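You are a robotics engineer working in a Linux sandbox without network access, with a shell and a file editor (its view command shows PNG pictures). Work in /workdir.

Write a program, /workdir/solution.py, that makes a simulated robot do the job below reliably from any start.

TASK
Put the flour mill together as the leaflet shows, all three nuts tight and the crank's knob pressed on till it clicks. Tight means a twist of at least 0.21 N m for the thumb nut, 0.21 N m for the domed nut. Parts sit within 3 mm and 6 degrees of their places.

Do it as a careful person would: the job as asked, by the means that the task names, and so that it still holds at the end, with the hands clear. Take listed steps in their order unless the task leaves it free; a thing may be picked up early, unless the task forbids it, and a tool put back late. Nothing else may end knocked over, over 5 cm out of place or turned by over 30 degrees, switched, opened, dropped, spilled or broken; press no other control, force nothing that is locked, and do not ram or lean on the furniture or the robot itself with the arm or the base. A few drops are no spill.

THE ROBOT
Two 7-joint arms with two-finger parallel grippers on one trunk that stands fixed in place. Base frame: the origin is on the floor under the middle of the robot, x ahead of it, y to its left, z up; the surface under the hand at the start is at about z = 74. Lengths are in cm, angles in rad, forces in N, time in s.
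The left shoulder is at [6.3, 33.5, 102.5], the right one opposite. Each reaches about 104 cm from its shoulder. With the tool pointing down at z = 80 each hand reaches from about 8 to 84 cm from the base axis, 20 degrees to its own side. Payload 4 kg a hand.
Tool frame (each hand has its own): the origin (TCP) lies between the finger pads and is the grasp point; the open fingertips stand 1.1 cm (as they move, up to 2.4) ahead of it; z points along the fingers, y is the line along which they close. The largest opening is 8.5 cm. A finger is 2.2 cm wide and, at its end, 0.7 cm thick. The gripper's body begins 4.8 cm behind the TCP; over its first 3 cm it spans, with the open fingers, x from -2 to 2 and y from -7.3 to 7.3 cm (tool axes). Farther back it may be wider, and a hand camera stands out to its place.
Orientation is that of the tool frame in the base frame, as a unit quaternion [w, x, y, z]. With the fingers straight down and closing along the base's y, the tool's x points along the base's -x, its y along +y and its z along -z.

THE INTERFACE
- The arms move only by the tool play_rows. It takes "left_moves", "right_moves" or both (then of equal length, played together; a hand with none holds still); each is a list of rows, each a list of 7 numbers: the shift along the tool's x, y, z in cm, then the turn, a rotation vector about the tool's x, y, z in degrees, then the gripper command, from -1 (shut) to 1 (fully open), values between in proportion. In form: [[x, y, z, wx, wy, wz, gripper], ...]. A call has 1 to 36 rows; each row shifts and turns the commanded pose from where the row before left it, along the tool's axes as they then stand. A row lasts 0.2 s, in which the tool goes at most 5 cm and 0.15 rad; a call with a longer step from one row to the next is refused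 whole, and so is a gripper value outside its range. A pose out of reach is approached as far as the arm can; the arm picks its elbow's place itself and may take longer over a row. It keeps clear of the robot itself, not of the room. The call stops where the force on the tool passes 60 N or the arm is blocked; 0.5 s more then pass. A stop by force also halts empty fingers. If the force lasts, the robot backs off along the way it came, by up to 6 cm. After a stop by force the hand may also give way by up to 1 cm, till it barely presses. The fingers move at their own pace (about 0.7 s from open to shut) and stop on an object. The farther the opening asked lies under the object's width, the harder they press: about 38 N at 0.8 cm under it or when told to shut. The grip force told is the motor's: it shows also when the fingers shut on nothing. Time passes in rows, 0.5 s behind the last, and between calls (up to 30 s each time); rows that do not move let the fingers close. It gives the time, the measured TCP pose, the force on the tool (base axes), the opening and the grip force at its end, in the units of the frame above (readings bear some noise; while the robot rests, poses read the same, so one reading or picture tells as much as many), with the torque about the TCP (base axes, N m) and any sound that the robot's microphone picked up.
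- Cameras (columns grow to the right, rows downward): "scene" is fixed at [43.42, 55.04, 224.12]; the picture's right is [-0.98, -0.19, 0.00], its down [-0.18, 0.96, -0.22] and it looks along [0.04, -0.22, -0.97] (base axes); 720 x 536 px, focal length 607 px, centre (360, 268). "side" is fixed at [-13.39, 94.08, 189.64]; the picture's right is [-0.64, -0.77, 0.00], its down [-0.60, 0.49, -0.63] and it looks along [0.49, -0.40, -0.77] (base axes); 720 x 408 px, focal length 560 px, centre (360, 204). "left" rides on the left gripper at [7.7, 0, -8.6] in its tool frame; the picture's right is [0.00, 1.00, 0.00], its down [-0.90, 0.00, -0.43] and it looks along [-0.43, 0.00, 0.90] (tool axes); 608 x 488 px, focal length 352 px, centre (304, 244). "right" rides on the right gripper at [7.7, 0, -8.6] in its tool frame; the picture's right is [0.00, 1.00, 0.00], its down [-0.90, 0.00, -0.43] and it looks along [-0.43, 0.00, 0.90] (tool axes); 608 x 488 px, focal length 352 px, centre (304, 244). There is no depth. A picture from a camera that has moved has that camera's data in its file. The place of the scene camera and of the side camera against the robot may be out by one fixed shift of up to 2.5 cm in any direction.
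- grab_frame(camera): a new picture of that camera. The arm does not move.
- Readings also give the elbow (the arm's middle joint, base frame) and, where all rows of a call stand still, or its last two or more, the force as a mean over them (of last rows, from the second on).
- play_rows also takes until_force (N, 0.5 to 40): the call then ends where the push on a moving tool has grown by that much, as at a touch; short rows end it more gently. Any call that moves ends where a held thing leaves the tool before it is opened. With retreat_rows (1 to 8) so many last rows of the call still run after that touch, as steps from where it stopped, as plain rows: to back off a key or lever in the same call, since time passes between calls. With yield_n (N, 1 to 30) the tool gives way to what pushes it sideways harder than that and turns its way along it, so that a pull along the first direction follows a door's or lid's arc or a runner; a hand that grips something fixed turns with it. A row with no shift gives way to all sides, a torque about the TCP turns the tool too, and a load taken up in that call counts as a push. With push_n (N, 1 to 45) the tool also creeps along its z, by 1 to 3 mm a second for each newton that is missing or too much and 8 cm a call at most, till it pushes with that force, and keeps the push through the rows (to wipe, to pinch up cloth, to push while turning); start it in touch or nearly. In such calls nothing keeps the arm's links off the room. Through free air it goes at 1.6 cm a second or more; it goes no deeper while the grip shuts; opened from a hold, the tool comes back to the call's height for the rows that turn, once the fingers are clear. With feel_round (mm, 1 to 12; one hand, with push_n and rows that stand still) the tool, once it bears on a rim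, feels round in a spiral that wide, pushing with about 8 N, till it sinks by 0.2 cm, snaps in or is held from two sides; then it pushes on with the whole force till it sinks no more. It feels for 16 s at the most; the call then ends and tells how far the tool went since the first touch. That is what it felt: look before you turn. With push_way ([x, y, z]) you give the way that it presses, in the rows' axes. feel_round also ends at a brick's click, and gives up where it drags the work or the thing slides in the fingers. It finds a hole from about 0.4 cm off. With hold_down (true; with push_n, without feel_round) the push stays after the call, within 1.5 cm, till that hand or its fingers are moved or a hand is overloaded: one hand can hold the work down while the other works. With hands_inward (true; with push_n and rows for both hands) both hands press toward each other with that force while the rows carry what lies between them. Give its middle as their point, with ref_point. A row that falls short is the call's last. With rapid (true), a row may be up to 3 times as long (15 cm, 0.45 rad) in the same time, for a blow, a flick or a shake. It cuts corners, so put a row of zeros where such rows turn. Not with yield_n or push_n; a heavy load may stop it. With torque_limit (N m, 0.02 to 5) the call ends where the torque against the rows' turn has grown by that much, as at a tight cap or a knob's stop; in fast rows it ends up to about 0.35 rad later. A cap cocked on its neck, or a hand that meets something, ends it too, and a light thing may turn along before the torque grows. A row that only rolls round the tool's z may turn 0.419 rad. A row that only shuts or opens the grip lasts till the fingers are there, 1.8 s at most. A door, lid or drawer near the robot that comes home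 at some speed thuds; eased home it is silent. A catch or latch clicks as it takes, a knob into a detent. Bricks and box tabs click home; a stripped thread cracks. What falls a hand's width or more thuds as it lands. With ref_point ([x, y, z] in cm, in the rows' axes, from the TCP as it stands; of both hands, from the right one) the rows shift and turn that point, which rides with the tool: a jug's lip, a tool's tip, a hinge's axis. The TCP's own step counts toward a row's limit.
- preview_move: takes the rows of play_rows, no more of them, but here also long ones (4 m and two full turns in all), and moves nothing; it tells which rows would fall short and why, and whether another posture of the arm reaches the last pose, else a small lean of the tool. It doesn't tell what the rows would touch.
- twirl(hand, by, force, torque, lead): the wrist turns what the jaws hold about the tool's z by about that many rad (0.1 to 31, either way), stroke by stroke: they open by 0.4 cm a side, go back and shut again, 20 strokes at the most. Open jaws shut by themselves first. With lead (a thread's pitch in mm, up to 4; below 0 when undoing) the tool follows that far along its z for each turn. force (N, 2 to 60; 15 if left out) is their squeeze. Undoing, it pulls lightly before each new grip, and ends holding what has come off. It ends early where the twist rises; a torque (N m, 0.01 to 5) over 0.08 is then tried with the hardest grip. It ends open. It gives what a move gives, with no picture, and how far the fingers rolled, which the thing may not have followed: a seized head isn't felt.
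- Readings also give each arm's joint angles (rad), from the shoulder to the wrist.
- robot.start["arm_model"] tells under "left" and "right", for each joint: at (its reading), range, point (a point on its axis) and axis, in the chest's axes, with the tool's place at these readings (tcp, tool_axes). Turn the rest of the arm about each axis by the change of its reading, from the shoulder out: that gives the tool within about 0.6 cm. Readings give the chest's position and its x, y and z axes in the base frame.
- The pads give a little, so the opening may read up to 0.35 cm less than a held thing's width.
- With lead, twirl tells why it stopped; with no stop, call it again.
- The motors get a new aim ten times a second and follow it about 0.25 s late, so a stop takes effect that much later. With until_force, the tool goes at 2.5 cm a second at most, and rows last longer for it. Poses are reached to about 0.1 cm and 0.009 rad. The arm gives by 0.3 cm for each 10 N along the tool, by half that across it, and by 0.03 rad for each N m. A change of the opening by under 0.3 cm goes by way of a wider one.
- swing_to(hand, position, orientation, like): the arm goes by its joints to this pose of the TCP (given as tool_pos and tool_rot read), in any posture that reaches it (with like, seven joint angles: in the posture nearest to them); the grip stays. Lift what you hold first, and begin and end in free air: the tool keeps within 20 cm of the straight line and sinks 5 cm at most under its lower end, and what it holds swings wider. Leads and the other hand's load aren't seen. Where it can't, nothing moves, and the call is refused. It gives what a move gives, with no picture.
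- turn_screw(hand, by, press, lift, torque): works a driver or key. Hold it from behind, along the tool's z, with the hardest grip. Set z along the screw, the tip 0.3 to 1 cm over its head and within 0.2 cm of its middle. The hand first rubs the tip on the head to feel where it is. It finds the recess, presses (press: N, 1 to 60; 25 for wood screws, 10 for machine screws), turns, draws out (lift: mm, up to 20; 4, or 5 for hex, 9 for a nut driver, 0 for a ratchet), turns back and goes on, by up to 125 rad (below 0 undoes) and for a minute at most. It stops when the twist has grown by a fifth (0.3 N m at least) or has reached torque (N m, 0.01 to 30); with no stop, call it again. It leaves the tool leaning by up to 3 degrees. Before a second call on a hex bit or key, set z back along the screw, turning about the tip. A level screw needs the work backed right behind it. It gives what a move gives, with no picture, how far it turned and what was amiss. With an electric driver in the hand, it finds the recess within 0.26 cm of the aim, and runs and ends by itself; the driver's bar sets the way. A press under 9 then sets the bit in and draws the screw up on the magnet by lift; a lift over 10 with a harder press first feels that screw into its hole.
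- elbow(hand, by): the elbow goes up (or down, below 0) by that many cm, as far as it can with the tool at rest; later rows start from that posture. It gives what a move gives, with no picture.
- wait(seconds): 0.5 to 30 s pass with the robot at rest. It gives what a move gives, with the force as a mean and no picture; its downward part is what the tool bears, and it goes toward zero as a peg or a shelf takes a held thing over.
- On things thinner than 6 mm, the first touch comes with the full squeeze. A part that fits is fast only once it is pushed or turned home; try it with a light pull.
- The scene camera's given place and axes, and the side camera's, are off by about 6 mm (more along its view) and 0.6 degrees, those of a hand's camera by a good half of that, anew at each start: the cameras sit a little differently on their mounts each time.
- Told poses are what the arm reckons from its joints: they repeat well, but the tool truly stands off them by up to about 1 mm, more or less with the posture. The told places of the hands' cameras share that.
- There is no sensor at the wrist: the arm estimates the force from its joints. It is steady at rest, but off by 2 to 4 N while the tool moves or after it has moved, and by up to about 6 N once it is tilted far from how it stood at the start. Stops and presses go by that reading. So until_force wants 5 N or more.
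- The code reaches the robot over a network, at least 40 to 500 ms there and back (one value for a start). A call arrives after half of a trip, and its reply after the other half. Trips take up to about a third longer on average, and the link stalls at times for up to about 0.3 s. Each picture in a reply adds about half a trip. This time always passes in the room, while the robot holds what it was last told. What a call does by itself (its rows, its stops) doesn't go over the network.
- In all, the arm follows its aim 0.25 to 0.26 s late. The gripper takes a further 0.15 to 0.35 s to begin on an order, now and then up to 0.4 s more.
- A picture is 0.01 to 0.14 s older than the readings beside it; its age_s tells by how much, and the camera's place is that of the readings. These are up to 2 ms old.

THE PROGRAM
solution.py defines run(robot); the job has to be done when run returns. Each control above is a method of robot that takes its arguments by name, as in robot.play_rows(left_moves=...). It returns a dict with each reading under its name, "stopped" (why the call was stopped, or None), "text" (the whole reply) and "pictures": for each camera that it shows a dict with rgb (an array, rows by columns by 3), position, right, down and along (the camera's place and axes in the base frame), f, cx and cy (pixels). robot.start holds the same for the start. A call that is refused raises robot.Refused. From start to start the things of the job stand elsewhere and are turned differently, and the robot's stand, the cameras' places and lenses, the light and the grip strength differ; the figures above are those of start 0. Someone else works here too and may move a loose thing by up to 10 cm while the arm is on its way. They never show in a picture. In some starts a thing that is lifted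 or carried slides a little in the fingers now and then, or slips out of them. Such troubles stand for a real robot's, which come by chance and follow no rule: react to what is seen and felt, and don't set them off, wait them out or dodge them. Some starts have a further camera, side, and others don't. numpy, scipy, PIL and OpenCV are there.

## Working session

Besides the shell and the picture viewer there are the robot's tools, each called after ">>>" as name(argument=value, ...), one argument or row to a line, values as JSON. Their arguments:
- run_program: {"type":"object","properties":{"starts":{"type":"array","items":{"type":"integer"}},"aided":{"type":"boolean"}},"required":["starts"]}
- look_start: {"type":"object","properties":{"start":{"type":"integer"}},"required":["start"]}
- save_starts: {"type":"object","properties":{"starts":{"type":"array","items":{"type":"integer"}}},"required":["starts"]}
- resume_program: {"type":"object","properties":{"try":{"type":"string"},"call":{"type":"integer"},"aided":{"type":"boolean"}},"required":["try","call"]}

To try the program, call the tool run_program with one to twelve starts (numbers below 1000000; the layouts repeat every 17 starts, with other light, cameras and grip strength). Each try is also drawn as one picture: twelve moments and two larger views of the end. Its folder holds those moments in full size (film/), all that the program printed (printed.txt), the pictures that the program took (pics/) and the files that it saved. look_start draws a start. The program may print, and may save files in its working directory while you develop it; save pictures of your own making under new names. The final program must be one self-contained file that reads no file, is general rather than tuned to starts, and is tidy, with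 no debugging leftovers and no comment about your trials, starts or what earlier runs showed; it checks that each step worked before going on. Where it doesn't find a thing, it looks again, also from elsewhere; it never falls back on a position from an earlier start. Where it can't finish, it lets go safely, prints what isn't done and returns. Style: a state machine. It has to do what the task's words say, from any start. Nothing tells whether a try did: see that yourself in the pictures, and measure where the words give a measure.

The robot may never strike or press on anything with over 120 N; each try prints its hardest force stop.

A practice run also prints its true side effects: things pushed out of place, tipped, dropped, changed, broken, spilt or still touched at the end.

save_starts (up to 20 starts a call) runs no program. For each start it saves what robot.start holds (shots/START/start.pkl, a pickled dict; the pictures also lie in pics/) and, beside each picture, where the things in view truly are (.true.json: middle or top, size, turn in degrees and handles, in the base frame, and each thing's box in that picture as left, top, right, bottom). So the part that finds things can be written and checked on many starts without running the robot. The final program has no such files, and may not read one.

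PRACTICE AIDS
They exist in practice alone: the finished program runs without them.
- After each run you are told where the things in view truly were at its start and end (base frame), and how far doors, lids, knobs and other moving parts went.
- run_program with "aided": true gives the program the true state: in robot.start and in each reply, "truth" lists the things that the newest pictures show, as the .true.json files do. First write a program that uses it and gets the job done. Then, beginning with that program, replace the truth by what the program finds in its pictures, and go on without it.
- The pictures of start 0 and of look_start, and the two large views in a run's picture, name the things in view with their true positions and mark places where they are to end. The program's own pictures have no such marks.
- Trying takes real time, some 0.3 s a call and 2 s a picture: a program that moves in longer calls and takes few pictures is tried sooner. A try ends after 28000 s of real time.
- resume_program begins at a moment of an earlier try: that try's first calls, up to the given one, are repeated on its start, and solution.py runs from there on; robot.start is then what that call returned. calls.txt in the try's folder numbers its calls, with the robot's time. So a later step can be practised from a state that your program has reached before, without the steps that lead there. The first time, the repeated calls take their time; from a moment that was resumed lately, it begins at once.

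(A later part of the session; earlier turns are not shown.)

View /workdir/v/a.png

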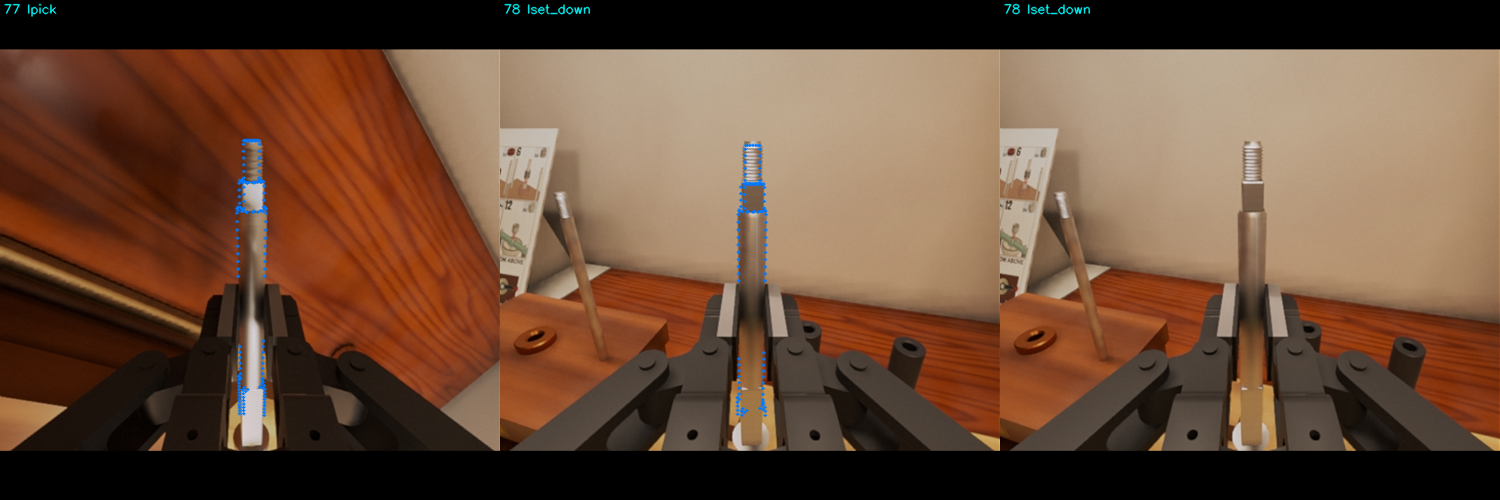

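```bash
cd /workdir && wc -l src/*.py && cat src/70_job.py
```

```text
    18 src/00_head.py
   147 src/10_geometry.py
    86 src/20_chain.py
   139 src/30_shapes.py
   251 src/35_kit.py
   224 src/40_vision.py
   229 src/45_finder.py
   304 src/50_hand.py
   172 src/60_planner.py
   338 src/65_bench.py
   468 src/70_job.py
  2376 total


# ---------------------------------------------------------------- the job

class State(Enum):
    SURVEY = auto()
    CHOOSE = auto()
    SEARCH = auto()
    APPROACH = auto()
    PICK = auto()
    SET_DOWN = auto()
    CARRY = auto()
    INSERT = auto()
    CENTRE = auto()
    STEADY = auto()
    TIGHTEN = auto()
    PRESS = auto()
    RELEASE = auto()
    SHUT = auto()
    CHECK = auto()
    RECOVER = auto()
    FINISH = auto()
    END = auto()


TOUCH = 7.0
PITCH = 0.125
# A nut is tightened as far as the grip allows, in N m for each N of it, but to within these limits.
TORQUE_PER_GRIP, TORQUES = 0.0135, (0.25, 0.42)
# How many setbacks, and how many states in all, one step of the leaflet may take.
PATIENCE, STAMINA = 9, 140
# The heights over its seat between which a part is led from the mill's axis to the mouth as it was seen.
BENDS = {LOWER_STONE: (0, 13), WORM: (0, 11), UPPER_STONE: (0, 11), CASE: (3.2, 4.2), BUSH: (1.2, 2.7)}
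AFTER_INSERTING = {HOPPER: State.CENTRE, THUMB_NUT: State.TIGHTEN, DOMED_NUT: State.STEADY, KNOB: State.PRESS}
TWIRL_ROOM = [post(3.5, 98, 104), post(7.3, 103.5, 109), post(10.5, 108.5, 135)]


class Job(Bench):
    """The state machine. Each state is the method of its name, which returns the next state."""

    def __init__(self, robot):
        super().__init__(robot)
        self.setbacks = self.effort = 0
        self.lead_in = np.zeros(3)
        self.picked_at = None
        self.hover_level = 0.0

    def run(self):
        state = State.SURVEY
        while state is not State.END:
            self.effort += 1
            if self.setbacks > PATIENCE + 3 or self.effort > STAMINA:
                state = State.FINISH
            try:
                state = getattr(self, state.name.lower())()
            except Setback as setback:
                print(f'{state.name.lower()}, {self.part.kind.name if self.part else "mill"}: {setback}')
                self.setbacks += 1
                state = State.RECOVER

    # ---- motions that the states share

    def bring(self, pose, lane):
        """The best way to hold the part at a pose: the tool's pose there, and the posture for hovering."""
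        for option in self.ways_to(pose, lane) or self.ways_to(pose, lane, -0.15):
            return pose @ option.grasp.tool, option.posture
        raise Setback('the hand has no room to put it there')

    def resting_place(self):
        """A free spot of the tray where the hand can set its part down upright, or else where it was picked."""
        kind = self.part.kind
        for spot in free_spots(self.tray, kind, self.solids()):
            for yaw in range(0, kind.period or 1, 30):
                pose = self.tray @ shift(*spot[:2], BOARD) @ turn('z', yaw)
                room = clearance(self.solids(), moved(pose, kind.shape.points) + 0.7 * UP)
                if room > 0.6 and self.ways_to(pose, STRAIGHT_UP):
                    return pose
        pose = self.picked_at @ self.held
        points = moved(inverse(self.tray) @ pose, kind.shape.points)
        return shift(z=max((ground_level(points) - points[:, 2]).max(), 0)) @ pose

    def vantage(self, hover, posture):
        """A pose beside the hovering one from which the camera sees the mouth past the part, and its posture."""
        hand, part, solids = self.hand, self.part, self.obstacles(self.hand)
        middle = self.seat[:3, 3] + self.way * part.stroke
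        mouth, choices = middle + np.mgrid[-0.6:0.7:0.6, -0.6:0.7:0.6, -2.4:0.1:0.8].reshape(3, -1).T, []
        for reach, yaw in [(0, 0), *itertools.product((2.5, 4.5, 6.5), range(0, 360, 45))]:
            aside = shift(*moved(turn('z', yaw), [reach, 0, 0])) @ hover
            bent, view = hand.chain.polished(posture, aside), hand.prospect(aside)
            shown = view.shows(mouth, [solid.at(aside @ self.held) for solid in part.kind.shape.solids], 20)
            is_reached = np.isfinite(hand.chain.strain(bent)) and distance(hand.chain.tool(bent), aside) < 0.05
            if reach == 0 or is_reached and hand.gaps(np.linspace(bent, posture, 5), solids).min() > 1:
                choices.append((shown.mean() - 0.02 * reach - 0.004 * angle(view.eye - middle, UP), aside, bent))
        return max(choices, key=lambda each: each[0])[1:]

    @property
    def goal(self):
        """The seat, turned as nearly like the held part as the part's shape allows."""
        yaw, period = heading(inverse(self.seat) @ self.carried), self.part.kind.period
        return self.seat @ turn('z', yaw - (wrapped(yaw, period) if period > 30 else 0))

    def line_at(self, height):
        """The pose that the held part should have at a height over its seat."""
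        share = np.interp(height, BENDS.get(self.part.kind, (-2, -1)), (0, 1))
        return shift(*self.way * height + share * self.lead_in) @ self.goal

    def tool_at(self, height):
        return self.line_at(height) @ inverse(self.held)

    def feed(self, arrival):
        """Moves the part on until it is at its seat or something holds it up."""
        end, stalls = 0 if self.part.kind is DRAWER else -0.3, 0
        while stalls < 2 and self.height > 0.15 and self.holds():
            before = self.height
            stopped = self.hand.slide(self.tool_at(before - 4 if before > 5 else end), 0.2, until_force=TOUCH)
            stalls = stalls + 1 if self.height > before - 0.15 else 0
            if stopped and stalls and self.height < arrival:
                break

    def wiggle(self, caught, reach):
        """Lifts a part that has caught, sets it straight, and lowers it while it swings to and fro across the spot."""
        hand, kind = self.hand, self.part.kind
        hand.slide(shift(*0.3 * self.way) @ hand.pose)
        hand.slide(self.tool_at(caught + 0.25), 0.3, until_force=10)
        yaw, poses = reach * (18 if kind in KEYED else 4 if kind in (BRIDGE, DRAWER) else 0), []
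        for row in range(34):
            across = self.mill @ turn('y', 90 * self.part.way[0]) @ turn('z', 11 * row + 400 * reach)
            pose = self.line_at(caught + 0.05 - 0.021 * row) @ turn('z', yaw * np.sin(0.76 * row))
            poses.append(shift(*across[:3, 0] * reach * np.sin(row * np.pi / 3)) @ pose @ inverse(self.held))
        hand.follow(poses, until_force=10)

    def let_go(self):
        if self.held is not None:
            self.part.trail.append(moved(self.carried, self.part.kind.shape.centre))
        self.held, self.hand.load = None, np.zeros((0, 4))
        self.hand.grip(self.hand.width + 0.9)

    def draw_back(self):
        """Takes the hand gently back up to where it hovered; tells whether it got there."""
        hand = self.hand
        if self.held is not None and self.part.kind is DRAWER and self.is_started(self.carried):
            if hand.slide(shift(*self.way * (self.part.stroke + 1 - self.height)) @ hand.pose, 0.5, until_force=10):
                return False
        for _ in range(2):
            if hand.pose[2, 3] < self.hover_level - 1:
                hand.slide(shift(z=self.hover_level - hand.pose[2, 3]) @ hand.pose, 0.5, until_force=12)
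        if hand.pose[2, 3] < self.hover_level - 1:
            return False
        self.hover_level = 0.0
        return True

    def leave(self):
        """Lets go and takes the hand away."""
        for attempt in range(3):
            if attempt or self.held is not None or not self.hand.opening:
                self.let_go()
            if self.draw_back():
                return
        raise Setback('the hand does not come free')

    # ---- the states

    def survey(self):
        """Finds the mill, calibrates the hand cameras on it and finds all parts."""
        pictures = self.link.robot.start['pictures']
        camera = 'side' if 'side' in pictures and self.setbacks % 2 else 'scene'
        if self.setbacks:
            pictures = self.link.call('grab_frame', camera=camera)['pictures']
        rough = rough_mill(View(pictures[camera]))
        if rough is None:
            raise Setback('the tray does not show')
        self.tray = self.mill = rough
        first = self.views_of(self.left, [OVERVIEW])
        for view in first:
            self.tray = self.mill = sweep(view, MILL, self.mill, (6, 6, 0, 0, 0, 4), (0.25, 1), pivot=self.mill)
        views = [first + self.views_of(self.left, LOOKOUTS['left']), self.views_of(self.right, LOOKOUTS['right'])]
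        if min(map(len, views)) < 3:
            raise Setback('the hands cannot get a view of it')
        self.calibrate(views)
        self.identify(views[0] + views[1], self.parts)
        self.unseen, self.setbacks = [], 0
        return State.CHOOSE

    def choose(self):
        """Takes the next step of the leaflet, unless a part must first be fetched from behind the growing mill."""
        if not self.loose or self.setbacks > PATIENCE:
            return State.FINISH
        if not self.the(SPINDLE).fitted:
            finished = [solid.at(self.mill @ part.seat) for part in self.parts[2:] for solid in part.kind.shape.solids]
            for self.part in self.loose[1:]:
                if (self.part.pose is not None and clearance(finished, self.part.centre[None], enough=15) < 15
                        and self.planner(finished).hardship > self.planner().hardship + 6):
                    return State.APPROACH
        self.part = self.loose[0]
        return State.SEARCH if self.part.pose is None else State.APPROACH

    def search(self):
        """Looks for the part on the mill and round where it was last seen, and then all over the table."""
        part, hand = self.part, self.hand
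        self.unseen, part.pose = [uncharted(part.kind.shape.high[2])], None
        if part.trail and np.linalg.norm(np.cross(part.trail[-1] - self.seat[:3, 3], self.way)) < 7:
            part.pose = self.find_started() if part is self.loose[0] else None
        if part.trail and part.pose is None:
            x, y, _ = moved(inverse(self.tray), part.trail[-1])
            lookouts = [((x + dx, y + dy, BOARD), 30, None, (5, 15, 25, 35)) for dx in (-5, 5) for dy in (-5, 5)]
            self.identify(self.views_of(hand, lookouts), [part])
        if part.pose is None or part.doubts(part.pose) % 2 or self.setbacks % 3 == 2:
            hands = self.hand, self.other(self.hand)
            views = [view for each in hands for view in self.views_of(each, LOOKOUTS[each.name])]
            self.identify(views, self.loose, Finder.CONCEIVABLE)
        self.unseen = []
        if part.pose is None:
            raise Setback('it is nowhere to be seen')
        if self.is_started(part.pose) and self.height_of(part.pose) < 0.35 and not part.to_fasten:
            return State.SHUT if part.kind is DRAWER else State.CHECK
        return State.CHOOSE

    def approach(self):
        """Chooses a grasp, hovers over the part, or a neighbour that is in its way, and looks at it closely."""
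        self.move = self.next_move()
        self.part.trail = [self.part.centre]
        if self.move.hand is None:
            self.part.missed_at.append(self.part.pose)
            raise Setback('no grasp suits it')
        self.use(self.move.hand)
        hand, part, option = self.hand, self.part, self.move.option
        planned = part.pose @ option.grasp.tool
        self.draw_back()
        hand.travel(shift(*self.way_out()[-1]) @ planned, self.obstacles(hand), option.posture, option.opening)
        self.hover_level = hand.pose[2, 3]
        if distance(hand.pose, planned) > HOVER + 1:
            hand.slide(shift(z=HOVER) @ planned, 0.5, until_force=8)
        view = hand.look()
        pose = self.measure(view, part.pose, 1.2)
        if pose is None:
            part.missed_at.append(part.pose)
            raise Setback('it is no longer where it was')
        if part.doubts(pose) < 2 and self.is_other_way_up(view, pose):
            part.missed_at += [pose, pose]
            raise Setback('it lies the other way up')
        part.pose = settled(part.kind, pose)
        return State.PICK if np.abs(planned - part.pose @ option.grasp.tool).max() < 0.45 else State.APPROACH

    def pick(self):
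        """Takes hold of the part and lifts it, unless it can go on from where it is."""
        hand, part, grasp = self.hand, self.part, self.move.option.grasp
        tool = self.picked_at = part.pose @ grasp.tool
        part.failed_grasps.append(tool)
        over_rim = shift(*2.2 * part.pose[:3, 2]) @ tool
        stops = [over_rim, tool] if grasp.width < THIN_WALL and part.pose[2, 2] < 0.99 else [tool]
        hand.move(placed(tool, [*stops[0][:2, 3], tool[2, 3] + HOVER - 1]))
        for stop in stops:
            hand.ease(stop)
        hand.move(tool)
        hand.grip(0)
        if not self.holds():
            part.missed_at.append(part.pose)
            raise Setback('the fingers missed it')
        held = inverse(hand.pose) @ part.pose
        held[1, 3] = inverse(grasp.tool)[1, 3]
        self.take(held)
        part.pose = None
        if self.move.target is None and self.is_started(self.carried):
            return State.INSERT
        hand.move(shift(z=self.hover_level - hand.pose[2, 3]) @ hand.pose, step=1.2)
        if not self.inspect_load(hand.look(), is_known=False):
            raise Setback('it does not sit in the fingers as it should')
        part.failed_grasps.pop()
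        return State.CARRY if self.move.target is None else State.SET_DOWN

    def set_down(self):
        """Rests the part on a free spot, to take it anew."""
        hand, held = self.hand, self.held
        tool, posture = self.bring(self.move.target, STRAIGHT_UP)
        hand.travel(shift(z=HOVER) @ tool, self.obstacles(hand), posture)
        self.hover_level = hand.pose[2, 3]
        is_seen = self.inspect_load(hand.look())
        if self.has_slid(held):
            return State.SET_DOWN
        target = tool @ held
        tool = target @ inverse(self.held)
        hand.slide(shift(z=0.6) @ tool, 0.5, until_force=8)
        hand.slide(shift(z=-0.1 if is_seen else BOARD + 2 - tool[2, 3]) @ tool, 0.12, until_force=TOUCH)
        if self.move.topples:
            self.let_go()
            hand.slide(hand.pose @ shift(z=-3), 0.5, until_force=10)
        self.leave()
        self.part.pose = target
        return State.SEARCH if self.move.topples else State.CHOOSE

    def carry(self):
        """Brings the part before its seat, measures both in one picture and lines them up."""
        hand, part, held = self.hand, self.part, self.held
        tool, posture = self.bring(self.seat, self.lane)
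        aside, posture = self.vantage(shift(*self.lane[-1]) @ tool, posture)
        hand.travel(aside, self.obstacles(hand), posture)
        self.hover_level, view = hand.pose[2, 3], hand.look()
        if not self.inspect_load(view):
            raise Setback('it does not sit in the fingers as it should')
        if self.has_slid(held):
            return State.CARRY
        self.track(view)
        self.lead_in, self.link.sounds = self.sight_mouth(view), ''
        hand.move(shift(*self.lane[-1] - self.way * part.stroke) @ self.tool_at(part.stroke))
        hand.ease(self.tool_at(part.stroke + 1))
        hand.slide(self.tool_at(part.stroke + 0.5))
        return State.INSERT

    def insert(self):
        """Feeds the part to its seat, or a nut to its thread, and looks whether it got there."""
        kind, catches = self.part.kind, []
        arrival = 1.15 if kind in (*NUTS, DRAWER) else 0.7 if kind is KNOB else 0.45
        for _ in range(8):
            self.feed(arrival)
            view = self.hand.look()
            self.inspect_load(view)
            caught = ((moved(self.carried, kind.shape.core) - moved(self.goal, kind.shape.core)) @ self.way).max()
            if (self.height if self.part.to_fasten else caught) < arrival:
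                return AFTER_INSERTING.get(kind, State.RELEASE)
            repeats = sum(caught > earlier - 0.5 for earlier in catches)
            if repeats > 2 or angle(self.carried[:3, 2], UP) > 25:
                break
            catches.append(caught)
            self.track(view)
            self.wiggle(max(each for each in catches if each < caught + 0.3), 0.25 + 0.12 * repeats)
        raise Setback('it does not go on')

    def centre(self):
        """Shifts the hopper, and with it the case, to the middle of their play."""
        self.lead_in = np.zeros(3)
        self.hand.slide(self.tool_at(self.height), 0.1, until_force=TOUCH)
        return State.RELEASE

    def steady(self):
        """Holds the crank by its pin with the other hand, so that the spindle cannot turn with the domed nut."""
        helper, crank = self.other(self.hand), self.the(CRANK)
        pin = shift(CRANK_ARM, 0, 1.2)
        solids = self.solids(crank) + [solid.at(self.mill) for solid in TWIRL_ROOM]
        found = options(helper, CRANK_PIN.grasps, crank.pose @ pin, line(0 * UP, 3 * UP), solids, (2.2,))
        if not found:
            raise Setback('the other hand does not reach the crank')
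        tool = pin @ found[0].grasp.tool
        helper.travel(shift(z=3) @ crank.pose @ tool, self.obstacles(helper), found[0].posture, found[0].opening)
        self.sight_crank(helper.look(), self.hand.solids())
        self.helper = helper
        helper.move(crank.pose @ tool, step=0.5)
        helper.grip(0)
        if helper.width < 0.3:
            raise Setback('the other hand missed the crank')
        return State.TIGHTEN

    def tighten(self):
        """Screws the nut down, with the tool on the thread's axis, until it takes the torque."""
        hand, grasp = self.hand, self.move.option.grasp
        nut = self.line_at(self.height) @ turn('z', heading(inverse(self.held) @ inverse(grasp.tool)))
        tool, torque = nut @ grasp.tool, float(np.clip(TORQUE_PER_GRIP * hand.read('grip_force'), *TORQUES))
        if distance(tool, hand.pose) > 0.25 or angle(tool[:3, 2], hand.pose[:3, 2]) > 2:
            hand.grip(hand.width + 0.8)
            hand.move(tool, step=0.4)
            self.take(inverse(hand.pose) @ nut)
        height = self.height
        for stint in range(8):
            turns, why = hand.twirl(2, torque, PITCH)
            height = max(min(height - turns * PITCH, self.height), 0.2)
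            if 'torque' in why and height < 0.5:
                self.part.to_fasten = False
                return State.RELEASE
            if 'torque' in why:
                height -= hand.twirl(-1, torque, -PITCH)[0] * PITCH
            elif 'nothing' in why:
                raise Setback(why)
            if not -0.05 < self.height - height < 0.15:
                hand.slide(shift(z=height - self.height) @ hand.pose)
            if stint > 3:
                torque = max(0.85 * torque, TORQUES[0])
        raise Setback('it does not get tight')

    def press(self):
        """Presses the knob on until it clicks, and swings the crank to where the leaflet shows it."""
        hand, crank = self.hand, self.the(CRANK)
        forces = [14, 18, 24]
        while not any(sound in self.link.sounds for sound in ('snap', 'click')):
            if not forces:
                raise Setback('it does not click')
            hand.push(-UP, forces.pop(0), 10)
        self.part.to_fasten = False
        hand.slide(shift(z=0.25) @ hand.pose)
        swing = self.mill @ turn('z', heading(self.mill @ crank.seat @ inverse(crank.pose))) @ inverse(self.mill)
        hand.slide(swing @ hand.pose, 0.3, until_force=10)
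        crank.pose = swing @ crank.pose
        return State.RELEASE

    def release(self):
        self.part.pose = self.line_at(0)
        self.hover_level = max(self.hover_level, self.hand.pose[2, 3] + HOVER)
        self.leave()
        return State.SHUT if self.part.kind is DRAWER else State.CHECK

    def shut(self):
        """Pushes a drawer that stands ajar home by its knob."""
        hand, back = self.hand, self.way * (DRAWER_AJAR + 1.7)
        lane = np.vstack([line(0 * UP, back), line(back, back + HOVER * UP)])
        found = options(hand, DRAWER_PUSH.grasps, self.home, lane, self.solids(self.part), (0.01,), 0.1)
        if not found:
            raise Setback('the hand has no room to shut it')
        tool = self.home @ found[0].grasp.tool
        hand.travel(shift(*lane[-1]) @ tool, self.obstacles(hand), found[0].posture, 0)
        self.hover_level = hand.pose[2, 3]
        hand.ease(shift(*back) @ tool)
        hand.slide(shift(*self.way * 0.8) @ tool, 0.3, until_force=10)
        hand.slide(shift(*self.way * -0.3) @ tool, 0.1, until_force=TOUCH)
        self.part.pose = self.home
        hand.move(shift(*lane[-1]) @ tool)
        return State.CHECK

    def check(self):
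        """Looks whether the part has stayed where it belongs."""
        part, view = self.part, self.hand.look()
        self.track(view)
        pose = self.measure(view, placed(part.pose, self.home[:3, 3]), 0.6)
        if pose is None:
            raise Setback('it is not in its place')
        part.pose = pose
        if part.kind is DRAWER and self.height_of(pose) > 0.25 - DRAWER_AJAR:
            raise Setback('it is not quite shut')
        if part.kind is HOPPER and distance(pose, self.home) > 0.2 + 0.02 * self.setbacks:
            self.setbacks += 1
            return State.APPROACH
        part.fitted, self.setbacks, self.effort = True, 0, 0
        return State.CHOOSE

    def recover(self):
        """Draws back from a failed step. A part that is still held is tried again or set down; a lost one is sought."""
        goes_on = self.setbacks <= PATIENCE
        if self.part is None:
            return State.SURVEY if goes_on else State.FINISH
        if self.held is not None and not self.holds():
            print(f'The {self.part.kind.name} has left the fingers.')
        elif self.held is not None and self.draw_back():
            self.use(self.hand)
            if self.move.target is None and self.setbacks % 2 and goes_on:
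                return State.CARRY
            self.move = self.move._replace(target=self.resting_place(), topples=False)
            return State.SET_DOWN
        self.leave()
        return State.SEARCH if goes_on else State.FINISH

    def finish(self):
        """Puts down what is still held, takes the hands clear and tells what is not done."""
        for hand in [self.hand, self.other(self.hand)] if self.hand else []:
            try:
                if self.held is not None:
                    self.hover_level = hand.pose[2, 3]
                    hand.slide(shift(z=TABLE - hand.pose[2, 3]) @ hand.pose, 0.4, until_force=TOUCH)
                    self.leave()
                self.dismiss_helper()
                self.park(hand)
            except Setback as setback:
                print(f'finish: {setback}')
        if self.loose:
            print('Not done:', ', '.join(part.kind.name for part in self.loose))
        else:
            print('The mill is put together.')
        return State.END


def run(robot):
    Job(robot).run()
```

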